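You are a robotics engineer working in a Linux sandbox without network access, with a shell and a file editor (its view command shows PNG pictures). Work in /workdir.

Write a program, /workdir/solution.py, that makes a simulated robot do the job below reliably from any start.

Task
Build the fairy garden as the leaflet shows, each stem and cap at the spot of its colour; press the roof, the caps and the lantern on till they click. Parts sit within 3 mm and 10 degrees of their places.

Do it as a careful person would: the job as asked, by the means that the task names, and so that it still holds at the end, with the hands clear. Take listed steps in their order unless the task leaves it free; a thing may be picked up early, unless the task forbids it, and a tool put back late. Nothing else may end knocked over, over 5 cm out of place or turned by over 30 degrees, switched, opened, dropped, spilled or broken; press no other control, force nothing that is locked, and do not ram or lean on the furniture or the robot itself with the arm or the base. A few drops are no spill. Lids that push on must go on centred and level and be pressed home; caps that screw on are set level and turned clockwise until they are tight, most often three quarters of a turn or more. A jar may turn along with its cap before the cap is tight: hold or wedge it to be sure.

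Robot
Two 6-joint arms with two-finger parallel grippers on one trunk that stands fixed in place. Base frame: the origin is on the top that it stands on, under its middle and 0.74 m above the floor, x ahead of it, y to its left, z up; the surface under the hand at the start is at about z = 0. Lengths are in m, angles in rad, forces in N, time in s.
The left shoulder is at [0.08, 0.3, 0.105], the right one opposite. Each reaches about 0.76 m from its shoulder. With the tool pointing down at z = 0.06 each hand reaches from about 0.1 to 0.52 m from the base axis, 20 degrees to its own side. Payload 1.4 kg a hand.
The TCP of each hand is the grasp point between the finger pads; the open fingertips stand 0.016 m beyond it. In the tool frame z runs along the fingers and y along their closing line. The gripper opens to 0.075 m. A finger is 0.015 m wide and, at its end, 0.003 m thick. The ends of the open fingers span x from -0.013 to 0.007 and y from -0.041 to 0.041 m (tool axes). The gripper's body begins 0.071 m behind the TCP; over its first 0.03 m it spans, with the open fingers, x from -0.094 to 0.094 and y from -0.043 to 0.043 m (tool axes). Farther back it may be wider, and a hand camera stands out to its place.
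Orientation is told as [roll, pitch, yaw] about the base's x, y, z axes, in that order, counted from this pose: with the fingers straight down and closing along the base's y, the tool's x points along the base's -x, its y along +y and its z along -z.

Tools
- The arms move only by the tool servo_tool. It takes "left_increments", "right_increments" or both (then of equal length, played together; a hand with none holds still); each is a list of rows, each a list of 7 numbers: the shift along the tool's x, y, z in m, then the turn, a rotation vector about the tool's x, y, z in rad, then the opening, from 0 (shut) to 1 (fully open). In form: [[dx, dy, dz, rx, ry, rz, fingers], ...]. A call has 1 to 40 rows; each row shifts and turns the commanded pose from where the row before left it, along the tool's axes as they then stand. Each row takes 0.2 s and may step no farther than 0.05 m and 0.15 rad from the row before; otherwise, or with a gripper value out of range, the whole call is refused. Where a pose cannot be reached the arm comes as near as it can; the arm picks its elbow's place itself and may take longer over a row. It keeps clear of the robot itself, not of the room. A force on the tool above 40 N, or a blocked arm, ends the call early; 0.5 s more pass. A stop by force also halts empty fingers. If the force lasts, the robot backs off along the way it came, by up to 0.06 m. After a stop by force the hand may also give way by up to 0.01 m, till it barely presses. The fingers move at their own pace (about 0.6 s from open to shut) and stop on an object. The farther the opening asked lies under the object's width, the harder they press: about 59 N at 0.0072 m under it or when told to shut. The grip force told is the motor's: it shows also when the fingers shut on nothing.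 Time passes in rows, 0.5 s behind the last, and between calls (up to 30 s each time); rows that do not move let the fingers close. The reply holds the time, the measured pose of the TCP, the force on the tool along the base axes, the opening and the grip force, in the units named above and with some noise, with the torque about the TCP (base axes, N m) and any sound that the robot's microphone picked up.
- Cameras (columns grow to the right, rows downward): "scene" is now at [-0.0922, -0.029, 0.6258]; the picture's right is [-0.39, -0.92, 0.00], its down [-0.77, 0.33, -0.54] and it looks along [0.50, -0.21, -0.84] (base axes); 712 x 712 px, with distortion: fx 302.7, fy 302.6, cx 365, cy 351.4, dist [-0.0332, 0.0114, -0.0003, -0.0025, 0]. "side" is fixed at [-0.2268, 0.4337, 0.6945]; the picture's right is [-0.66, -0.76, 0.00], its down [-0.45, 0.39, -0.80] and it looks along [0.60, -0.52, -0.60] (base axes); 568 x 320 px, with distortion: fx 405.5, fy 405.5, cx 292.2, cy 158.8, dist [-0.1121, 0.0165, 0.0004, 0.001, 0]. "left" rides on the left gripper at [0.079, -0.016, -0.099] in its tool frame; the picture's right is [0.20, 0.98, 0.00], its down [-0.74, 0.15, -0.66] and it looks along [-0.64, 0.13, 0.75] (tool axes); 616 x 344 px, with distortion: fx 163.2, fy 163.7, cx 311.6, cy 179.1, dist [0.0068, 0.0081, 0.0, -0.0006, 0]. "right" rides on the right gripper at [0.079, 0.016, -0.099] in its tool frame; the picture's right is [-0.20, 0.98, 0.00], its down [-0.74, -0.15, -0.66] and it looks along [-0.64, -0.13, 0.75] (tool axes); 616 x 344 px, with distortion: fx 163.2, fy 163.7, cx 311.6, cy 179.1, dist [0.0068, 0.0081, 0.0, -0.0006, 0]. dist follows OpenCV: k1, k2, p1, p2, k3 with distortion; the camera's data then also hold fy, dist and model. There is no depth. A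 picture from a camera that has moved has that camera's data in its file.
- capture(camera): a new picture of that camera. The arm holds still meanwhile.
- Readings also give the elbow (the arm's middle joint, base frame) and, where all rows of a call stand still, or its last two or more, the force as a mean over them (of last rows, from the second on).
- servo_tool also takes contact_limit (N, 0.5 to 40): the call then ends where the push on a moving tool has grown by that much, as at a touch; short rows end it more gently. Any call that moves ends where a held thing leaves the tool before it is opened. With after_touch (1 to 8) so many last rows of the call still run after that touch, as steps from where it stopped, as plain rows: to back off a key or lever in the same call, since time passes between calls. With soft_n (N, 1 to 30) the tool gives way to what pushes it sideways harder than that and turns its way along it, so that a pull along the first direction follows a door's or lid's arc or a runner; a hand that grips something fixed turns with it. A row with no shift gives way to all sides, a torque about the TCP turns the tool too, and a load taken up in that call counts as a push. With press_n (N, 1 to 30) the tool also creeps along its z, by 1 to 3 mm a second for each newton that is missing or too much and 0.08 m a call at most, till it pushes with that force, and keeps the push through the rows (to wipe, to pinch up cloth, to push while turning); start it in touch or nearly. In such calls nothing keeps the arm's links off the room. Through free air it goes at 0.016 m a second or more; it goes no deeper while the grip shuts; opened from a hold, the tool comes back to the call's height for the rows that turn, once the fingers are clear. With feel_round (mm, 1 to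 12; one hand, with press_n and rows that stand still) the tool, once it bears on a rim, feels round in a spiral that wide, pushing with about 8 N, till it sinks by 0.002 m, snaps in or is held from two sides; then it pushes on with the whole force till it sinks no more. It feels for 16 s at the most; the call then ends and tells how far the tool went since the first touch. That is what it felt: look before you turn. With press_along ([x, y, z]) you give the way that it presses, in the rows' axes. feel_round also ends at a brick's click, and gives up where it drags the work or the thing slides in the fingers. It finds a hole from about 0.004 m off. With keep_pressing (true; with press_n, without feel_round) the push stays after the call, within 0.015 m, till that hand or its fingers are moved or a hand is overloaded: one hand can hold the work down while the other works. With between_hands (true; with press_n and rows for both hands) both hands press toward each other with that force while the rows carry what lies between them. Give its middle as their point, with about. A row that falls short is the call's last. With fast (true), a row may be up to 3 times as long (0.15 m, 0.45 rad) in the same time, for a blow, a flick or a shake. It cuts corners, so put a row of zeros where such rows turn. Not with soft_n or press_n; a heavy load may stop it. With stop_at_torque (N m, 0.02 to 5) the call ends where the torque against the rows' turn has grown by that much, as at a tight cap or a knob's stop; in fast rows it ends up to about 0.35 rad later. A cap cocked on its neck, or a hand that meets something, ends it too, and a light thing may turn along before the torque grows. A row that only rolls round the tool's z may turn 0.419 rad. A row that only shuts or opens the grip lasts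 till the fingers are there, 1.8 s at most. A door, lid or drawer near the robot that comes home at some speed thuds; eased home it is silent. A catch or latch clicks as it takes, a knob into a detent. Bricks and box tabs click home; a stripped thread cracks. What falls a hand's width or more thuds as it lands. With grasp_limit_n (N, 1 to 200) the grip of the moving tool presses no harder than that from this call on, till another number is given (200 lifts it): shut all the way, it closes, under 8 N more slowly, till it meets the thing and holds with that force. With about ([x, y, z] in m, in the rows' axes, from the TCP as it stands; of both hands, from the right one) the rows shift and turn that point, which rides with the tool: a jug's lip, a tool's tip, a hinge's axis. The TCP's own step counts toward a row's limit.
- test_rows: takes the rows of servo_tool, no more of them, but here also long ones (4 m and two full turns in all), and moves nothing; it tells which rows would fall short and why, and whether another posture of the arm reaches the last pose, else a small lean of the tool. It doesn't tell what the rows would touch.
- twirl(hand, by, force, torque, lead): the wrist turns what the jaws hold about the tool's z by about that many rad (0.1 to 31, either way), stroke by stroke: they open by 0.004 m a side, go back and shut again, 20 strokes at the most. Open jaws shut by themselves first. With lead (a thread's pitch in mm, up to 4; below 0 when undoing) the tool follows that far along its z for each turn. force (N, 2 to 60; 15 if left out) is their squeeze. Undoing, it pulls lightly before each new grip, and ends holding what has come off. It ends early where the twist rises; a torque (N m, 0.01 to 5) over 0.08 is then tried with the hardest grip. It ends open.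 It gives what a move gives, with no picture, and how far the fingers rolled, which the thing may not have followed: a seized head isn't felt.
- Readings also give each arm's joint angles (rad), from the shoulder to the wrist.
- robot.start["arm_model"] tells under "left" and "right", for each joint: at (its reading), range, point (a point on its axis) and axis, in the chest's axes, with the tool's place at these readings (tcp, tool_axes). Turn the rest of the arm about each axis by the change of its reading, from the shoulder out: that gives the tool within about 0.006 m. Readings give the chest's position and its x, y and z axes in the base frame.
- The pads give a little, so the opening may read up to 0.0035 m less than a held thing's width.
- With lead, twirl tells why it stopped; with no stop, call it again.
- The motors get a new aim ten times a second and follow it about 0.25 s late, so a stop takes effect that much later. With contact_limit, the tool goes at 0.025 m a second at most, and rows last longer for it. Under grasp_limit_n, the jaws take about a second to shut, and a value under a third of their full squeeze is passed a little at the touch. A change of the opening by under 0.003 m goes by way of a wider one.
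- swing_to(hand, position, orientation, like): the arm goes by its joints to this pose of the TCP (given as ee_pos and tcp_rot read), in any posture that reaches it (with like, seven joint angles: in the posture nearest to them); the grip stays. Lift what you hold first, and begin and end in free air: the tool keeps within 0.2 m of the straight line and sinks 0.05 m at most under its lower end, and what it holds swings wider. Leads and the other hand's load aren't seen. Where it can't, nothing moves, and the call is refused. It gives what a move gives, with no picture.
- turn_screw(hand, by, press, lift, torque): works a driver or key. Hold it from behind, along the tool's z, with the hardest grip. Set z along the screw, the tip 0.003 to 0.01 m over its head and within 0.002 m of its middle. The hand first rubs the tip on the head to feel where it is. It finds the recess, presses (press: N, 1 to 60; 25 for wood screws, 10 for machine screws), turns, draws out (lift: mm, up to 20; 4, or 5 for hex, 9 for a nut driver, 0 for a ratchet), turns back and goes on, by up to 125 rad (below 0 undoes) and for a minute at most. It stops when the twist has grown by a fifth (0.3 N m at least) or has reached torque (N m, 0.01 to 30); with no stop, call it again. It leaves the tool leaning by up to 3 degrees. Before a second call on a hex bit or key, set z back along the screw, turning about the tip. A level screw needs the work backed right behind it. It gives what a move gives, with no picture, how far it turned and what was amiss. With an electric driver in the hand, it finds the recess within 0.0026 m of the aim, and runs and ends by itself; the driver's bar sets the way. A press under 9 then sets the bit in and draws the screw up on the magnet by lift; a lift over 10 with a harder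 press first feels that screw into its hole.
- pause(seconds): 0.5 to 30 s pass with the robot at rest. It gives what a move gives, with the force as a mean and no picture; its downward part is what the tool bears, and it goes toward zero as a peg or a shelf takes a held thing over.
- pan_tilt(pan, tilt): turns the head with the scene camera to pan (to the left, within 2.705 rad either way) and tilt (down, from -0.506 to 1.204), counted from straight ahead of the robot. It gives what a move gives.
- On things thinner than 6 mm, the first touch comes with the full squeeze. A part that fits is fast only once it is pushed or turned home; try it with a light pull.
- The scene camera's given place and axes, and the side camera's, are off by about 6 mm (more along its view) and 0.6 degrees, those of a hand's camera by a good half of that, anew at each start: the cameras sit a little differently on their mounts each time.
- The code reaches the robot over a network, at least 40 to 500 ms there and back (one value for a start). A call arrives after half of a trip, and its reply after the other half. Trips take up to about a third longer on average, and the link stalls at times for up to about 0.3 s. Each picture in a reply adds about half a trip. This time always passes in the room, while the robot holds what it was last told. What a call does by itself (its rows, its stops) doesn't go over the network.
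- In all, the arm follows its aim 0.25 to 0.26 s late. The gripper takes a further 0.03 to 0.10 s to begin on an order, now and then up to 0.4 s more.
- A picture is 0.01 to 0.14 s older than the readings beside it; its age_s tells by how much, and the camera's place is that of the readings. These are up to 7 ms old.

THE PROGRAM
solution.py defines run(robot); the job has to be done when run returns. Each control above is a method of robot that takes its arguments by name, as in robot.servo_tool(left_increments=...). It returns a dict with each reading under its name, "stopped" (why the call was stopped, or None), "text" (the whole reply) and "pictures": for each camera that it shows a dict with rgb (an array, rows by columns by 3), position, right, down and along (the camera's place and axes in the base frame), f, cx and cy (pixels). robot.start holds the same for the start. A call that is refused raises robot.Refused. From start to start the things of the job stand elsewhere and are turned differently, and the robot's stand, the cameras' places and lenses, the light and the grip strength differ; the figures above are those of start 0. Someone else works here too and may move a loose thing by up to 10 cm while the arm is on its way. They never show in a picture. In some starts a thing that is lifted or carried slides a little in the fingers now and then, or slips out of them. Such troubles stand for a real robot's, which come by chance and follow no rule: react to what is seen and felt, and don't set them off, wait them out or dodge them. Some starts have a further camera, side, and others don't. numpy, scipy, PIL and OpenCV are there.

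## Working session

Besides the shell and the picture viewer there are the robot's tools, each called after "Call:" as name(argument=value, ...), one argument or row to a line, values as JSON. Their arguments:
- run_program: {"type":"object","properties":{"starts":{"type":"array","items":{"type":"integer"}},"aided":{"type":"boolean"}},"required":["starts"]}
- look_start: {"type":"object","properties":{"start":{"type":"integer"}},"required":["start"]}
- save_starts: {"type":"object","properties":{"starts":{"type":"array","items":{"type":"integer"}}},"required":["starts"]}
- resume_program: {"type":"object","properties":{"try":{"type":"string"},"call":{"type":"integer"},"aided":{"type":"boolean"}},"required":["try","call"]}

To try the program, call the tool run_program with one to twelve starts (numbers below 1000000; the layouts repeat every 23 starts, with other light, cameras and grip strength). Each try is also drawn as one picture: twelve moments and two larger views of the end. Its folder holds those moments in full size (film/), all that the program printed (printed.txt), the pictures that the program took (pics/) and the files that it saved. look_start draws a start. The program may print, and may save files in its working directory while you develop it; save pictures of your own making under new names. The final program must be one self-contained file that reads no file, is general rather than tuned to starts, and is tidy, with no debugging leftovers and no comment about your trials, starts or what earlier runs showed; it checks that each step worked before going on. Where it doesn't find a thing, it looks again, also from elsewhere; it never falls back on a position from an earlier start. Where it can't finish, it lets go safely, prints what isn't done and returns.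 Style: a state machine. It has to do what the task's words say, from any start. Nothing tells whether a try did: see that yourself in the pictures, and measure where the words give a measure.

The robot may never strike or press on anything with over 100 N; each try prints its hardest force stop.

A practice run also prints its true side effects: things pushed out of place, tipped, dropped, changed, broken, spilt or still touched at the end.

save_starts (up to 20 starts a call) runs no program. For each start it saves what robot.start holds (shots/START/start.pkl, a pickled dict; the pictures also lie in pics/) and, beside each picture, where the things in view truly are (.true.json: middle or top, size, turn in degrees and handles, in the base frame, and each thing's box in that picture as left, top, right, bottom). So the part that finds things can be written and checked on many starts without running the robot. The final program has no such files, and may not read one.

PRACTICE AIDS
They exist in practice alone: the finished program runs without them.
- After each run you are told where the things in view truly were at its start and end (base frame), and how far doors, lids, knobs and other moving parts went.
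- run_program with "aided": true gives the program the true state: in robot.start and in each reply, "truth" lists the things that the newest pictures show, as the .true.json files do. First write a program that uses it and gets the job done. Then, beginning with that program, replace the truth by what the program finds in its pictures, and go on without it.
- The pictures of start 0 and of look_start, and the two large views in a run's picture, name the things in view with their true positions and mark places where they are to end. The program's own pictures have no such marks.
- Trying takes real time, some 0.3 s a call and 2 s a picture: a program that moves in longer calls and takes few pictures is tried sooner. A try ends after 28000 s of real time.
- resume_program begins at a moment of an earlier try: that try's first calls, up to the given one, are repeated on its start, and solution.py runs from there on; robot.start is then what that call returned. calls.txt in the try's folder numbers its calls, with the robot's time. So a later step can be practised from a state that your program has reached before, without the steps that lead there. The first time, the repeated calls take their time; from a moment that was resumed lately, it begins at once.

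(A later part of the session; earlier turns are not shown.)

```bash
cd /workdir; cat src/00_head.py src/10_board.py src/20_chain.py
```

```text
"""Builds the fairy garden with two soft arms, guided by the hand cameras.

Poses are 4 x 4 matrices in metres. The kit's tables are in millimetres.
"""
import cv2
import numpy as np
from scipy import ndimage
from scipy.optimize import least_squares
from scipy.sparse.csgraph import dijkstra
from scipy.spatial.transform import Rotation

MM = 0.001
UP = np.array([0.0, 0.0, 1.0])
TOOL_DOWN = np.diag([-1.0, 1.0, -1.0])


# ---------------------------------------------------------------- geometry

def rot(vector):
    return cv2.Rodrigues(np.asarray(vector, float))[0]


def rotvec(matrix):
    return Rotation.from_matrix(matrix).as_rotvec()


def pose(rotation=None, place=(0.0, 0.0, 0.0)):
    T = np.eye(4)
    if rotation is not None:
        T[:3, :3] = rotation
    T[:3, 3] = place
    return T


def shift(x=0.0, y=0.0, z=0.0):
    return pose(None, (x, y, z))


def flat(x, y, yaw, z=0.0):
    return pose(rot(UP * yaw), (x, y, z))


def step(six):
    """The pose made of a shift and a rotation vector."""
    return pose(rot(six[3:]), six[:3])


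def inverse(T):
    return np.linalg.inv(T)


def between(A, B):
    """Shift and rotation vector that lead from A to B, in A's axes."""
    D = inverse(A) @ B
    return np.r_[D[:3, 3], rotvec(D[:3, :3])]


def apply(T, points):
    return np.asarray(points) @ T[:3, :3].T + T[:3, 3]


def carry(poses, points):
    """The same points as each of many poses puts them."""
    return points @ np.swapaxes(poses[..., :3, :3], -1, -2) + poses[..., None, :3, 3]


def yaw_of(T):
    return np.arctan2(T[1, 0] - T[0, 1], T[0, 0] + T[1, 1])


def tilt_of(T):
    return np.arccos(np.clip(T[2, 2], -1, 1))


def levelled(T, z=0.0):
    return flat(T[0, 3], T[1, 3], yaw_of(T), z)


def wrap(angle, period=2 * np.pi):
    return (angle + period / 2) % period - period / 2


def norm(vectors):
    return np.linalg.norm(vectors, axis=-1)


def unit(vectors):
    return vectors / (norm(vectors)[..., None] + 1e-12)


def circle(count, start=0.0):
    angles = start + np.arange(count) * 2 * np.pi / count
    return np.c_[np.cos(angles), np.sin(angles)]


def tool_pose(place, roll=0.0, pitch=0.0, yaw=0.0):
    return pose(rot(UP * yaw) @ rot([0, pitch, 0]) @ rot([roll, 0, 0]) @ TOOL_DOWN, place)


# ---------------------------------------------------------------- the garden base

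LAWN = 20.0
BOARD_HALF = np.array([140.0, 90.0])
SPOTS = {"black": (-118, -30), "purple": (52, 56), "yellow": (112, 52), "blue": (108, -6), "brown": (114, -60)}
STONES = [(-75, -20), (-64, -34), (-46, -36), (-29, -33), (52, -34), (67, -28), (79, -15)]
COTTAGE = (-75, 36)
DOOR_SLOT = (-75, 1.5)
FENCE_SLOTS = [(-102, -74), (-46, -74), (62, -74)]
BRIDGE_SLOTS = [(-11, -32), (35, -32)]
GREEN = np.array([-0.5, 1.0, -0.5])


def board_outlines():
    """Anticlockwise outlines on the lawn, each with the colour mix that rises outwards."""
    def box(centre, half):
        return centre + np.array([(-1, -1), (1, -1), (1, 1), (-1, 1)]) * half

    y = np.linspace(-BOARD_HALF[1], BOARD_HALF[1], 40)
    x = 12.1 + 7 * np.cos((y - 9.8) / 26.56)
    outlines = [(box(0, BOARD_HALF - 0.4), -GREEN), (np.r_[np.c_[x + 13.6, y], np.c_[x - 13.6, y][::-1]], GREEN)]
    outlines += [(centre + 13.55 * circle(24), np.array([-0.7, 0.7, 0]) if colour == "yellow" else GREEN)
                 for colour, centre in SPOTS.items()]
    outlines += [(centre + circle(14) * [7.95, 6.4], GREEN) for centre in STONES]
    outlines += [(box(DOOR_SLOT, (12.6, 3.1)), GREEN)]
    outlines += [(box(centre, (22.6, 3.1)), GREEN) for centre in FENCE_SLOTS]
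    outlines += [(box(centre, (5.6, 10.6)), GREEN) for centre in BRIDGE_SLOTS]
    return outlines


def board_edges():
    points, directions, mixes, groups = [], [], [], []
    for number, (outline, mix) in enumerate(board_outlines()):
        for side, (a, b) in enumerate(zip(outline, np.roll(outline, -1, axis=0))):
            count = max(1, int(norm(b - a) / 4))
            for share in (np.arange(count) + 0.5) / count:
                point = a + share * (b - a)
                if abs(point[1]) < 89 or not -12 < point[0] < 23:
                    points.append([*point, LAWN])
                    directions.append([*unit(b - a), 0])
                    mixes.append(mix)
                    groups.append(number + 3 if number else side)
    return np.array(points) * MM, np.array(directions), np.array(mixes), np.array(groups)


BOARD_EDGES = board_edges()


# ---------------------------------------------------------------- arm kinematics

class Chain:
    """The links of one arm as the motors read them, and how the real arm departs from that."""

    ZERO = np.array([0, 0, np.pi / 2, 0, np.pi / 2, 0])
    # Expected size of each error: foot shift and tilt, joint zeros, sag, play, camera mount.
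    SPREAD = np.r_[0.02, 0.02, 0.005, [0.02] * 2, 0.01, 0.015, 0.015, [0.03] * 3,
                   0.002, 0.002, 0.008, 0.008, [0.001] * 6, [0.005] * 3, [0.01] * 3]
    USUAL = np.r_[np.zeros(15), [0.0013] * 6, np.zeros(6)]

    def __init__(self, side, ranges):
        self.sign = sign = 1 if side == "right" else -1
        y = -0.3 * sign
        self.points = np.array([[0.06, y, 0.064], [0.08, y, 0.105], [0.08, y, 0.369],
                                [0.325, y, 0.429], [0.399, y, 0.429], [0.399, y, 0.429]])
        self.axes = np.array([[0, 0, sign], [0, 1, 0], [0, 1, 0], [0, 1, 0],
                              [0, 0, -sign], [sign, 0, 0]], float)
        self.tool = pose(np.array([[0, 0, 1], [0, 1, 0], [-1, 0, 0]]), [0.5652, y, 0.385])
        self.foot = self.points[0] * [1, 1, 0]
        self.low, self.high = np.delete(np.array(ranges), 2, axis=0).T
        self.skews = [np.cross(np.eye(3), axis) for axis in self.axes]
        self.errors = self.USUAL.copy()
        self.mount, self.frame = np.eye(4), np.eye(4)

    def links(self, q):
        """How each link has moved from the zero posture; q may hold many postures."""
        q = np.asarray(q) - self.ZERO
        T, links = np.eye(4), []
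        for i, (K, point) in enumerate(zip(self.skews, self.points)):
            angle = q[..., i, None, None]
            R = np.eye(3) + np.sin(angle) * K + (1 - np.cos(angle)) * (K @ K)
            joint = np.zeros(q.shape[:-1] + (4, 4))
            joint[..., :3, :3], joint[..., :3, 3], joint[..., 3, 3] = R, point - R @ point, 1
            T = T @ joint
            links.append(T)
        return links

    def forward(self, q):
        return self.links(q)[-1] @ self.tool

    def joints(self, q):
        """Place and axis of each joint, and the tool's pose."""
        links = self.links(q)
        places = np.stack([T[..., :3, :3] @ p + T[..., :3, 3] for T, p in zip(links, self.points)], -2)
        axes = np.stack([T[..., :3, :3] @ a for T, a in zip(links, self.axes)], -2)
        return places, axes, links[-1] @ self.tool

    def jacobian(self, q, point=(0.0, 0.0, 0.0)):
        """Motion of a point of the tool, and the tool's turn, for each joint (base axes)."""
        places, axes, T = self.joints(q)
        return np.vstack([np.cross(axes, apply(T, point) - places).T, axes.T])

    def backward(self, T):
        """Joint angles for poses as read; NaN beyond the arm's length."""
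        R = T[..., :3, :3]
        x, y, z = np.moveaxis(T[..., :3, 3] - R @ [0.044, 0, 0.1662] - self.foot, -1, 0)
        swing = np.arctan2(y, x)
        cos, sin = np.cos(swing)[..., None], np.sin(swing)[..., None]
        ahead, across = cos * R[..., 0, :] + sin * R[..., 1, :], cos * R[..., 1, :] - sin * R[..., 0, :]
        pitch, aside = np.arctan2(-R[..., 2, 2], ahead[..., 2]), np.arcsin(np.clip(across[..., 2], -1, 1))
        out, up = np.hypot(x, y) - 0.02 - 0.074 * np.cos(pitch), z - 0.105 + 0.074 * np.sin(pitch)
        upper, fore = 0.264, np.hypot(0.245, 0.06)
        cosine = (out ** 2 + up ** 2 - upper ** 2 - fore ** 2) / (2 * upper * fore)
        bend = np.arccos(np.where(abs(cosine) < 0.98, cosine, np.nan))
        shoulder = np.arctan2(out, up) - np.arctan2(fore * np.sin(bend), upper + fore * cosine)
        elbow = bend + np.arctan2(0.06, 0.245)
        return np.stack([self.sign * swing, shoulder, elbow, pitch - shoulder - elbow + np.pi / 2,
                         np.pi / 2 - self.sign * aside, self.sign * np.arctan2(across[..., 0], across[..., 1])], -1)

    def margin(self, q):
        """Angle left to the nearest joint stop."""
        return np.nan_to_num(np.minimum(q - self.low, self.high - q).min(-1), nan=-1.0)

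    def real(self, q, lag=0.0, errors=None):
        """True pose of the arm's stand and true joint angles; lag (-1 to 1) tells which way each joint last moved."""
        e = self.errors if errors is None else errors
        places, axes, T = self.joints(q)
        weight = (places[..., 4, :] + 0.3 * (T[..., :3, 3] - places[..., 4, :]))[..., None, :] - places
        torque = 15 * (axes[..., 1] * weight[..., 0] - axes[..., 0] * weight[..., 1])
        stand = self.frame @ shift(*self.foot) @ step(np.r_[e[:5], 0]) @ shift(*-self.foot)
        return stand, q + e[5:11] + np.r_[0, e[11:15], 0] * torque - e[15:21] * lag

    def camera(self, q, lag=0.0, errors=None):
        """True pose of the hand camera."""
        stand, true = self.real(q, lag, errors)
        return stand @ self.forward(true) @ self.mount @ step((self.errors if errors is None else errors)[21:])

    def calibrate(self, sightings, board):
        """Fits the errors to sightings (q, lag, camera in the board's frame, spell).

        The board lies level, somewhere near `board`, and still within each spell.
        The frame is tied to the place that the readings give for a hand straight ahead of the shoulder.
        """
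        q, lag, seen, spell = (np.array(column) for column in zip(*sightings))
        _, spell = np.unique(spell, return_inverse=True)
        back, home = inverse(seen), tool_pose([0.4, self.foot[1], 0.11])
        share = np.eye(spell.max() + 1)[spell]
        share = share @ (share / share.sum(0)).T

        def misfit(scaled):
            cameras = self.camera(q, lag, self.USUAL + scaled * self.SPREAD)
            boards = inverse(board) @ cameras @ back
            turn = rotvec(boards[:, :3, :3])
            mean_turn = share @ turn * UP
            slide = apply(inverse(board), cameras[:, :3, 3]) - Rotation.from_rotvec(mean_turn).apply(seen[:, :3, 3])
            mean_slide = share @ slide * [1, 1, 0]
            gaps = np.c_[(slide - mean_slide) / 0.0005, (turn - mean_turn) / 0.0025]
            gaps /= np.sqrt(np.sqrt(1 + (gaps ** 2).mean(1, keepdims=True) / 2))
            stand, true = self.real(self.backward(home), 0.0, self.USUAL + scaled * self.SPREAD)
            return np.r_[gaps.ravel(), scaled, (stand @ self.forward(true) - home)[:3, 3] / 0.003]

        fit = least_squares(misfit, (self.errors - self.USUAL) / self.SPREAD, max_nfev=12)
        self.errors = self.USUAL + fit.x * self.SPREAD
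        return np.sqrt((fit.fun[:6 * len(q)].reshape(-1, 6) ** 2).mean(1))
```

```bash
cd /workdir; cat src/30_view.py src/32_paints.py src/34_shape.py src/36_kit.py src/38_parts.py
```

```text
# ---------------------------------------------------------------- pictures

FAR = 9.0
DAYLIGHT = np.array([0.85, 0.0, 0.0, 0.15])
CONTRAST = np.array([[0.4, 0.4, 0.4], [1.0, -1.0, 0.0], [0.6, 0.6, -1.2]], np.float32).T


class View:
    """A picture, scaled so that the table is white, with its lens and pose."""

    grids = {}

    def __init__(self, picture, white=None):
        self.rgb = np.asarray(picture["rgb"], np.float32) / 255
        self.focal = np.array([picture["f"], picture.get("fy", picture["f"])])
        self.centre = np.array([picture["cx"], picture["cy"]])
        self.dist = np.array(picture.get("dist", np.zeros(5)), float)
        axes = np.array([picture["right"], picture["down"], picture["along"]]).T
        self.told = pose(Rotation.from_matrix(axes).as_matrix(), picture["position"])
        self.pose = self.told
        self.size = np.array(self.rgb.shape[1::-1])
        self.bare = np.full(self.rgb.shape[:2], FAR, np.float32)
        self.hide([])
        lens = (*self.focal, *self.centre, *self.dist)
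        if lens not in self.grids:
            self.grids[lens] = np.float32(self.rays(np.indices(self.size).T))
        self.grid = self.grids[lens]
        self.white = self.table_colour(white)
        self.rgb /= self.white

    def table_colour(self, fallback):
        x, y = np.mgrid[0.0:0.5:0.008, -0.5:0.3:0.008].reshape(2, -1)
        points = apply(inverse(self.pose), np.c_[x, y, 0 * x])
        pixels = self.pixels(points)
        pixels = pixels[self.inside(pixels) & (points[:, 2] > 0.03)].astype(int)
        colours = self.rgb[pixels[:, 1], pixels[:, 0]]
        colours = colours[(colours.min(1) > 0.76 * colours.max(1)) & (colours.min(1) > 0.32)]
        if len(colours) < 40:
            return np.percentile(self.rgb, 80, axis=(0, 1)).astype(np.float32) if fallback is None else fallback
        level = colours.mean(1, keepdims=True)
        return (np.median(colours / level, axis=0) * np.percentile(level, 70)).astype(np.float32)

    def hide(self, clouds):
        """Notes what stands in the way besides the robot: the hull of each cloud of points."""
        self.depth = self.bare.copy()
        for points in sorted((apply(inverse(self.pose), cloud) for cloud in clouds), key=lambda p: -norm(p.mean(0))):
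            if points[:, 2].min() > 0.01:
                hull = cv2.convexHull(np.int32(self.pixels(points) * 16))
                cv2.fillConvexPoly(self.depth, hull, float(points[:, 2].mean()), 8, 4)
        self.depth = np.minimum(self.depth, self.bare)
        self.free = np.float32(self.depth == FAR)

    def pixels(self, points):
        """Pixels of points given in the camera's frame."""
        depth = np.maximum(points[..., 2], 1e-3)
        x, y = points[..., 0] / depth, points[..., 1] / depth
        k1, k2, p1, p2, k3 = self.dist
        r2 = np.minimum(x * x + y * y, 6.0)
        x, y = np.clip(x, -8, 8), np.clip(y, -8, 8)
        radial = 1 + r2 * (k1 + r2 * (k2 + r2 * k3))
        return np.stack([x * radial + 2 * p1 * x * y + p2 * (r2 + 2 * x * x),
                         y * radial + p1 * (r2 + 2 * y * y) + 2 * p2 * x * y], -1) * self.focal + self.centre

    def project(self, points):
        return self.pixels(apply(inverse(self.pose), points))

    def rays(self, pixels):
        """Directions, in the camera's frame and with unit depth, in which pixels look."""
        pixels = np.asarray(pixels, float)
        rays = np.concatenate([(pixels - self.centre) / self.focal, np.ones(pixels.shape[:-1] + (1,))], -1)
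        for _ in range(12):
            rays[..., :2] += 0.7 * (pixels - self.pixels(rays)) / self.focal
        return rays

    def inside(self, pixels, border=0):
        return ((pixels >= border) & (pixels <= self.size - 1 - border)).all(-1)


def sample(image, pixels, border=cv2.BORDER_CONSTANT):
    pixels = np.asarray(pixels, np.float32)
    values = cv2.remap(image, pixels.reshape(len(pixels), -1, 2), None, cv2.INTER_LINEAR, borderMode=border)
    return values.reshape(pixels.shape[:-1] + image.shape[2:])


def blur(image, sigma):
    return cv2.GaussianBlur(image, (0, 0), sigma)


def motion(view, points, origin, axes):
    """Pixel motion of camera-frame points for a shift along, and a turn about, each of the axes."""
    pixels = view.pixels(points)
    lens = np.stack([(view.pixels(points + d * 1e-5) - pixels) / 1e-5 for d in np.eye(3)], -1)
    turns = np.stack([np.cross(axis, points - origin) for axis in axes.T], -1)
    return np.concatenate([lens @ axes, lens @ turns], -1)


def fit_edges(view, T, edges, spread, reaches, free):
    """Moves a model (pose T in the camera's frame) onto the colour steps along its edges.

    edges: points, their directions, the colour mix that rises across each, and the outline that it
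    belongs to (an outline may look a little swollen as a whole).
    Returns the pose, its covariance, and the numbers of matched and of visible points.
    """
    first = T
    swell = np.eye(edges[3].max() + 1)[edges[3]]
    prior = np.eye(6 + swell.shape[1]) / 0.25 ** 2
    prior[:6, :6] = np.linalg.inv(spread)
    result = T, spread, 0, 0
    for reach in reaches:
        points = apply(T, edges[0])
        pixels = view.pixels(points)
        along = view.pixels(points + edges[1] @ T[:3, :3].T * 1e-4) - pixels
        across = unit(along[:, ::-1] * [-1, 1])
        offsets = np.arange(-reach - 2.5, reach + 2.6, 0.5)
        lines = pixels[:, None] + across[:, None] * offsets[:, None]
        shown = (points[:, 2] > 0.02) & (sample(free, lines).min(1) > 0.99)
        if shown.sum() < 12:
            return T, spread, 0, shown.sum()
        points, across = points[shown], across[shown]
        profile = np.einsum("nkc,nc->nk", sample(view.rgb, lines[shown]), edges[2][shown])
        slope = ndimage.gaussian_filter1d(profile, 1.6, axis=1, order=1, mode="nearest")[:, 3:-3]
        best = slope[:, 1:-1].argmax(1) + 1
        left, peak, right = (slope[np.arange(len(best)), best + k] for k in (-1, 0, 1))
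        gap = offsets[3:][best] + 0.25 * (left - right) / np.minimum(left + right - 2 * peak, -1e-6)
        trust = (peak >= np.maximum(left, right)) * np.clip((peak - 0.005) / 0.01, 0, 1)
        gap = np.where(trust > 0, gap, 0)
        J = np.einsum("nc,nck->nk", across, motion(view, points, T[:3, 3], T[:3, :3]))
        J = np.c_[J, swell[shown]]
        drift, change = np.r_[between(first, T), swell[0] * 0], np.zeros(len(prior))
        for scale in np.geomspace(reach / 1.5, max(0.3, reach / 8), 8):
            weight = trust / (1 + ((gap - J @ change) / scale) ** 2) ** 2 / 0.5 ** 2
            information = J.T @ (J * weight[:, None]) + prior
            change = np.linalg.solve(information, J.T @ (weight * gap) - prior @ drift)
        T = T @ step(change[:6])
        matched = (trust > 0.2) & (abs(gap - J @ change) < 0.7)
        result = T, np.linalg.inv(information)[:6, :6], matched.sum(), shown.sum()
    return result



# Colours as they look beside the table, which counts as (1, 1, 1).
PAINTS = {
    "cream": (1.0, 0.97, 0.86), "cream inside": (0.57, 0.54, 0.45), "pink": (0.96, 0.78, 0.8),
    "pink inside": (0.51, 0.39, 0.38), "clay": (0.83, 0.48, 0.27), "clay inside": (0.4, 0.19, 0.08),
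    "frame": (0.45, 0.34, 0.24), "pane": (0.74, 0.63, 0.3), "brass": (0.68, 0.53, 0.18), "stone": (0.57, 0.57, 0.58),
    "teal": (0.23, 0.57, 0.59), "white": (1.02, 1.04, 1.1), "flame": (1.03, 0.88, 0.6), "iron": (0.28, 0.29, 0.32),
    "bark": (0.45, 0.32, 0.22), "sawn": (0.96, 0.84, 0.66), "wood": (0.62, 0.46, 0.34), "rail": (0.5, 0.37, 0.27),
    "red": (0.89, 0.35, 0.34), "purple": (0.63, 0.46, 0.9), "yellow": (1.09, 0.92, 0.32), "blue": (0.33, 0.56, 0.9),
    "rack": (0.86, 0.71, 0.53), "hole": (0.2, 0.18, 0.15), "finger": (0.33, 0.33, 0.35)}


# ---------------------------------------------------------------- shapes

def lathe(profile, sides=24, start=0.0):
    """Faces of a turned body; its profile (radius, height, paint) runs outwards, up and inwards."""
    ring, faces = circle(sides, start), []
    for (r0, z0, _), (r1, z1, paint) in zip(profile, profile[1:]):
        cuts = np.linspace((r0, z0), (r1, z1), int(np.hypot(r1 - r0, z1 - z0) / 14) + 2)
        loops = [np.c_[ring * r, np.full(sides, z)] for r, z in cuts]
        for low, high in zip(loops, loops[1:]):
            faces += [(np.array([low[i - 1], low[i], high[i], high[i - 1]]), paint) for i in range(sides)]
    return faces


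def slab(xs, bottoms, tops, front, back, paint):
    """Faces of a flat piece between two curves over x, which reaches from y = front to y = back."""
    xs, bottoms, tops = np.broadcast_arrays(xs, bottoms, tops)
    cuts = [np.array([(x, front, low), (x, back, low), (x, back, high), (x, front, high)], float)
            for x, low, high in zip(xs, bottoms, tops)]
    faces = [np.array([a[i - 1], a[i], b[i], b[i - 1]]) for a, b in zip(cuts, cuts[1:]) for i in range(4)]
    return [(face, paint) for face in faces + [cuts[0][::-1], cuts[-1]]]


def boss(profile, radius, height, degrees):
    """A small turned body that stands out of a wall, so many degrees round from the front."""
    T = flat(0, 0, np.radians(degrees)) @ pose(rot([np.pi / 2, 0, 0]), (0, -radius, height))
    return [(apply(T, corners), paint) for corners, paint in lathe(profile, 12)]


class Shape:
    """A body made of painted four-cornered faces."""

    def __init__(self, faces, trim=()):
        corners, paints = zip(*faces, *trim)
        self.corners = np.array(corners) * MM
        self.colours = np.array([PAINTS[paint] for paint in paints], np.float32)
        self.centres = self.corners.mean(1)
        cross = np.cross(self.corners[:, 2] - self.corners[:, 0], self.corners[:, 3] - self.corners[:, 1])
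        self.areas, self.normals = norm(cross) / 2, unit(cross * 1e6)
        self.lead = np.repeat([0.0, 0.01], [len(faces), len(trim)])


class Drawing:
    """How a shape would look in a view: colour, cover, normal and depth within a window."""

    def __init__(self, view, shape, T, margin, fine=3):
        self.cover = None
        C = inverse(view.pose) @ T
        centres, normals = apply(C, shape.centres), shape.normals @ C[:3, :3].T
        facing = (centres * normals).sum(1)
        shown = np.flatnonzero((facing < -1e-6) & (centres[:, 2] > 0.02))
        if len(shown) == 0:
            return
        shown = shown[np.argsort(shape.lead[shown] - norm(centres[shown]))]
        corners = apply(C, shape.corners[shown])
        pixels = view.pixels(corners)
        low = np.maximum(pixels.min((0, 1)) - margin, 0).astype(int)
        high = np.minimum(pixels.max((0, 1)) + margin + 2, view.size).astype(int)
        if (high - low <= margin + 3).any():
            return
        self.window = np.s_[low[1]:high[1], low[0]:high[0]]
        faces = np.zeros((high - low)[::-1] * fine, np.uint16)
        for number, face in enumerate((((pixels - low + 0.5) * fine - 0.5) * 16).round().astype(np.int32), 1):
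            cv2.fillConvexPoly(faces, face, number, 8, 4)
        table = np.zeros((2, len(shown) + 1, 4), np.float32)
        table[0, 1:, :3], table[1, 1:, :3], table[:, 1:, 3] = shape.colours[shown], shape.normals[shown] @ T[:3, :3].T, 1
        colour, normal = (cv2.resize(column.take(faces, 0), high - low, interpolation=cv2.INTER_AREA) for column in table)
        self.colour, self.normal, self.cover = colour[..., :3], normal[..., :3], colour[..., 3]
        face = faces[fine // 2::fine, fine // 2::fine].astype(int) - 1
        slant = np.minimum((normals[shown][face] * view.grid[self.window]).sum(2), -1e-6)
        depth = np.clip(facing[shown][face] / slant, corners[..., 2].min(1)[face], corners[..., 2].max(1)[face])
        self.depth = np.where(face >= 0, depth, FAR).astype(np.float32)


def fill(image, known, sigma):
    """A smoothed image in which what is known spreads over the rest."""
    both = np.dstack([image * known[..., None], known])
    both = blur(both, sigma) + 0.003 * cv2.blur(both, (25, 25)) + 1e-6 * both.mean((0, 1))
    return both[..., :-1] / (both[..., -1:] + 1e-12)


def compare(view, shape, T, slack, floor=-1.0):
    """Sets a drawing of the shape against the picture, allowing for an offset of `slack` pixels.

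    What lies under the height `floor` counts as hidden.
    Returns the normal equations for a better pose, and the misfit with and without the shape.
    """
    drawing = Drawing(view, shape, T, 6 + 2 * slack)
    if drawing.cover is None or (drawing.depth < FAR).sum() < 12:
        return np.zeros((6, 6)), np.zeros(6), 0.0, 0.0
    seen = view.rgb[drawing.window]
    colour, normal, cover = (blur(layer, 0.7) for layer in (drawing.colour, drawing.normal, drawing.cover))
    depth = fill(drawing.depth[..., None], np.float32(drawing.depth < FAR), 0.8)
    surface = view.grid[drawing.window] * depth
    free = (view.depth[drawing.window] > depth[..., 0]) & (surface @ view.pose[2, :3] + view.pose[2, 3] > floor)
    free = cv2.erode(np.float32(free), np.ones((3, 3)))
    away = cv2.distanceTransform(np.uint8(drawing.cover < 0.5), cv2.DIST_L2, 3)
    behind = fill(seen, np.clip(away - 1.4 - slack, 0, 1) * free, 1.5)
    weight = free * (away < 3 + 1.5 * slack)
    own = seen - (1 - cover[..., None]) * behind

    # Light: a level that depends on the way a face turns, and a slowly changing shade.
    terms = np.dstack([np.ones_like(cover), normal / (cover[..., None] + 1e-4)])
    power, product = (colour ** 2).sum(2), (colour * own).sum(2)
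    stray = ((own - colour * (product / (power + 1e-4))[..., None]) ** 2).sum(2)
    trust = weight * cover ** 2 / (1 + stray / 0.08 ** 2)
    flat_terms = terms.reshape(-1, 4)
    firm = 0.02 * (trust * power).sum() + 0.01
    light = np.linalg.solve(flat_terms.T @ (flat_terms * (trust * power).reshape(-1, 1)) + firm * np.eye(4),
                            flat_terms.T @ (trust * product).ravel() + firm * DAYLIGHT)
    level = np.clip(terms @ np.float32(light), 0.35, 1.5)
    firm = 0.15 * (trust * power).sum() / (trust.sum() + 1e-3) + 1e-4
    shade = (blur(trust * level * product, 3 + 2 * slack) + firm) / (blur(trust * level ** 2 * power, 3 + 2 * slack) + firm)
    colour, shade = colour * level[..., None], np.clip(shade, 0.7, 1.3)[..., None]

    slopes = [shade * np.gradient(colour, axis=axis) - behind * np.gradient(cover, axis=axis)[..., None] for axis in (1, 0)]
    layers = [layer @ CONTRAST for layer in (own - shade * colour, seen - behind, *slopes)]
    gap, plain, *slopes = (blur(layer * free[..., None], 0.7 * slack) for layer in layers) if slack else layers
    misfit, without = (gap ** 2).sum(2), (plain ** 2).sum(2)
    usual = np.median(misfit[weight > 0]) + 0.015 ** 2 if weight.any() else 1.0
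    slopes = np.stack(slopes, -1)[weight > 0]
    steep = (slopes ** 2).sum((1, 2))
    scale = usual + steep * (0.4 + 0.5 * slack) ** 2
    root = np.sqrt(1 / (1 + misfit[weight > 0] / scale / 3) / scale / 12)[:, None]
    C = inverse(view.pose) @ T
    flow = motion(view, surface[weight > 0].astype(float), C[:3, 3], C[:3, :3])
    J = (-(slopes * root[..., None]) @ flow).reshape(-1, 6)
    cost = [(weight * np.log1p(each / 0.06 ** 2)).sum() for each in (misfit, without)]
    return J.T @ J, J.T @ (gap[weight > 0] * root).ravel(), *cost


def fit_shape(views, shape, T, spread, slacks=(2, 1, 0, 0), centre=None, floor=-1.0):
    """The pose near T that fits the views best, held to `centre` by the covariance `spread` (own axes).

    Returns the pose, the share of the pictures' contrast there that the shape explains, and the covariance.
    """
    centre = T if centre is None else centre
    prior = np.linalg.inv(spread)
    for slack in slacks:
        H, g, misfit, without = (sum(terms) for terms in zip(*(compare(view, shape, T, slack, floor) for view in views)))
        covariance = np.linalg.inv(H + prior)
        T = T @ step(covariance @ (1.2 * g - prior @ between(centre, T)))
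    return T, (without - misfit) / (without + 10), covariance


def sigmas(*six):
    """Covariance of a pose from three deviations in millimetres and three in degrees."""
    return np.diag((np.array(six) * np.repeat([MM, np.pi / 180], 3) + 1e-6) ** 2)


# ---------------------------------------------------------------- the kit

BORE = [(0, 0, None), (3.6, 0, "hole")]


def painted(paint, *profile):
    return [(radius, height, paint) for radius, height in profile]


def peg(foot, length=7):
    return painted("brass", (3, foot + length - 1), (2, foot + length), (0, foot + length))


def windows(radius, height, *degrees):
    profile = [(6, 0, None), (6, 0.8, "frame"), (4.7, 0.8, "frame"), (0, 0.8, "pane")]
    return [face for angle in degrees for face in boss(profile, radius, height, angle)]


def door_shape():
    across, up = circle(20)[10::-1].T * 11.9
    return Shape(slab(across, 0, 27 + up, -2.3, 2.3, "teal"), boss([(1.9, 0, None), (0, 0.6, "brass")], 2.3, 21, 0))


def tea_light_shape():
    return Shape(lathe(painted("white", (0, 0), (16, 0), (17, 1), (17, 15), (16, 16), (2, 16))
                       + painted("flame", (3.7, 22.5), (2, 29), (0, 33))))


def lower_storey_shape():
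    wall = lathe(painted("cream", (22.1, 0), (25.5, 0), (27.8, 8), (27.6, 20), (27.3, 28), (25.8, 46), (22.1, 46))
                 + painted("cream inside", (22.1, 28), (22.1, 20), (22.1, 0)), 32)
    middles = np.array([corners.mean(0) for corners, _ in wall])
    doorway = (middles[:, 1] < 0) & (np.hypot(middles[:, 0], np.maximum(middles[:, 2] - 17, 0)) < 9.5)
    return Shape([face for face, gap in zip(wall, doorway) if not gap], windows(26.8, 28, -70, 70))


def upper_storey_shape():
    return Shape(lathe(painted("pink inside", (17, 0), (20.5, 0), (21, 7))
                       + painted("pink", (25.7, 7), (23.8, 22), (23.3, 37), (17, 37))
                       + painted("pink inside", (17, 0)), 32), windows(23.4, 24, 0, 120, 240))


def roof_shape():
    return Shape(lathe(painted("cream", (0, 0), (16.4, 0), (16.4, 8))
                       + painted("red", (38, 8), (41.2, 13), (39.8, 17), (35.3, 24), (29, 30), (20, 34.7), (9.2, 39.3))
                       + painted("stone", (9.2, 56), (3, 56)) + peg(56, 8), 32))


def chimney_pot_shape():
    return Shape(lathe(BORE + painted("clay", (8.3, 0), (8.3, 3), (7.4, 4), (7, 15), (8.3, 16), (8.3, 20), (5.5, 20))
                       + painted("clay inside", (5.5, 12), (0, 12)), 16))


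def stem_shape(top, colour):
    return Shape(lathe(BORE + painted("cream", (9.3, 0), (11, 4), (7.3, 14), (7.2, top - 5.6))
                       + painted(colour, (7.2, top - 2.2)) + painted("cream", (6.8, top), (3, top)) + peg(top), 16))


def lamp_post_shape():
    return Shape(lathe(BORE + painted("iron", (11.3, 0), (11.3, 2.7), (6.9, 9.5), (5.5, 16), (5.3, 54), (6.7, 56),
                                      (6.7, 58), (3, 58)) + peg(58), 16))


def cap_shape(radius, colour):
    dome = circle(20)[:6] * (radius, 0.75 * radius) + (0, 8)
    return Shape(lathe(BORE + painted(colour, (radius - 1, 0), (radius, 1), *dome)))


def lantern_shape():
    body = lathe(BORE + painted("iron", (9.8, 0), (9.8, 3), (9.4, 3)) + painted("pane", (9.4, 16))
                 + painted("iron", (11.2, 16), (11.2, 18), (1.3, 26.4), (0, 26.4)), 6)
    bar = slab([8.8, 10.2], 3, 16, -0.5, 0.5, "iron")
    return Shape(body + [(apply(flat(0, 0, np.radians(angle)), corners), paint)
                         for angle in range(30, 360, 60) for corners, paint in bar])


def stump_shape():
    return Shape(lathe(BORE + painted("bark", (14.9, 0), (13.2, 6.5), (12.7, 20), (11.9, 20)) + painted("sawn", (0, 20))))


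def bridge_shape():
    def arch(x):
        return 19.9 - 7.8 * (x / 28) ** 2

    x = np.linspace(-27.8, 27.8, 11)
    deck = slab(x, arch(x) - 1.8, arch(x), -10, 10, "wood")
    feet = slab([-28, -18], 0, 11, -10, 10, "stone") + slab([18, 28], 0, 11, -10, 10, "stone")
    rails = []
    for y in (-9.1, 9.1):
        rails += slab(x, arch(x) + 9.2, arch(x) + 10.8, y - 0.8, y + 0.8, "rail")
        for post in range(-26, 27, 13):
            rails += slab([post - 0.8, post + 0.8], arch(post), arch(post) + 9.2, y - 0.8, y + 0.8, "rail")
    return Shape(deck + feet, rails)


def fence_shape():
    faces = []
    for x in np.arange(-2, 3) * 9.45:
        faces += slab([x - 2.8, x, x + 2.8], 0, [28.3, 31.2, 28.3], -2.3, 2.3, "white")
    for x in np.arange(-2, 2) * 9.45:
        faces += slab([x + 2.8, x + 6.65], 0, 8, -2.3, 2.3, "white") + slab([x + 2.8, x + 6.65], 19, 22, -1, 1, "white")
    return Shape(faces)


# ---------------------------------------------------------------- the parts and their places

ALL_ROUND = range(0, 360, 15)
SLOT_DEPTH = 8
RACK_HALF, RACK_FLOOR, RACK_TOP = (0.034, 0.073), 0.005, 0.013
RACK_SLOTS = (-0.06, -0.02, 0.02, 0.06)

# The share of a picture's contrast that a part's plain shape explains, where it is not about 0.62.
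USUAL_FITS = {"lamp post": 0.8, "stump": 0.78, "upper storey": 0.75, "tea light": 0.72, "bridge": 0.7, "lantern": 0.68,
              "short stem": 0.52, "door": 0.5, "fence": 0.5}


class Part:
    """One part of the kit, and what is known of it.

    place: x, y and height over the lawn of its underside, once it is seated.
    lead: how far above that it first meets its peg, ring or slot.
    grips: the turns (degrees) in which the fingers may close on it, its width there, and the fingertips' height.
    period: the turn (degrees) after which it looks the same; 0 if it is round.
    """

    def __init__(self, name, shape, paints, place, lead, grips, period=0, on=None, clicks=False, racked=False):
        self.name, self.shape, self.paints, self.grips = name, shape, paints, grips
        self.goal = shift(place[0] * MM, place[1] * MM, (LAWN + place[2]) * MM)
        self.lead, self.period, self.on, self.clicks, self.racked = lead * MM, period, on, clicks, racked
        corners = shape.corners.reshape(-1, 3)
        self.cloud = corners[np.unique((corners / 0.005).round(), axis=0, return_index=True)[1]]
        self.height, self.radius = corners[:, 2].max(), norm(corners[:, :2]).max()
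        self.flat_sided = racked or period == 180
        self.usual_fit = USUAL_FITS.get(name, 0.62)
        self.middle = UP * self.height / 2
        self.pose, self.placed, self.attempts = None, False, 0

    def solids(self, T):
        if self.flat_sided:
            return [Solid(T, *self.shape.corners.max((0, 1))[:2], 0, self.height)]
        heights, radii = self.shape.corners[..., 2], norm(self.shape.corners[..., :2])
        slim = radii[heights > 0.6 * self.height].max()
        return [Solid(T, 0, 0, self.radius, heights[radii > slim + MM].max(initial=0) + 0.004), Solid(T, 0, 0, slim, self.height)]


def kit():
    """The parts in the leaflet's order."""
    def round_grip(width, tips):
        return [(ALL_ROUND, width, tips)]

    door = Part("door", door_shape(), ["teal"], (*DOOR_SLOT, -SLOT_DEPTH), SLOT_DEPTH,
                [((90, 270), 23.8, 13), ((0, 180), 4.6, 16)], period=360, racked=True)
    light = Part("tea light", tea_light_shape(), ["white", "flame"], (*COTTAGE, 0), 6, round_grip(34, 7.5))
    lower = Part("lower storey", lower_storey_shape(), ["cream", "cream inside"], (*COTTAGE, 0), 6,
                 round_grip(55, 18), period=360)
    upper = Part("upper storey", upper_storey_shape(), ["pink", "pink inside"], (*COTTAGE, 39), 7,
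                 round_grip(48, 17), period=360, on=lower)
    roof = Part("roof", roof_shape(), ["red"], (*COTTAGE, 68), 8, round_grip(18.4, 42), on=upper, clicks=True)
    pot = Part("chimney pot", chimney_pot_shape(), ["clay", "clay inside"], (*COTTAGE, 124), 8, round_grip(16.6, 4), on=roof)
    post = Part("lamp post", lamp_post_shape(), ["iron"], (*SPOTS["black"], 0), 10, round_grip(13, 30))
    stems, tops = [], [Part("lantern", lantern_shape(), ["iron", "pane"], (*SPOTS["black"], 58), 7,
                            [(range(0, 360, 60), 19.4, 4)], period=60, on=post, clicks=True)]
    for size, top, colour, radius in (("tall", 52, "purple", 20), ("medium", 38, "yellow", 17.5), ("short", 24, "blue", 15)):
        stems.append(Part(size + " stem", stem_shape(top, colour), ["cream", "brass"], (*SPOTS[colour], 0), 10, round_grip(15, top / 2)))
        tops.append(Part(colour + " cap", cap_shape(radius, colour), [colour], (*SPOTS[colour], top), 7,
                         round_grip(2 * radius, 1.5), on=stems[-1], clicks=True))
    stump = Part("stump", stump_shape(), ["bark", "sawn"], (*SPOTS["brown"], 0), 10, round_grip(26.5, 6))
    bridge = Part("bridge", bridge_shape(), ["wood", "rail"], (*np.mean(BRIDGE_SLOTS, 0), -SLOT_DEPTH), SLOT_DEPTH,
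                  [((0, 180), 20, 12)], period=180)
    fences = [Part("fence", fence_shape(), ["white"], (*slot, -SLOT_DEPTH), SLOT_DEPTH,
                   [((90, 270), 43.4, 12), ((0, 180), 4.6, 12)], period=180, racked=True) for slot in FENCE_SLOTS]
    return [door, light, lower, upper, roof, pot, post, *stems, *tops, stump, bridge, *fences]
```

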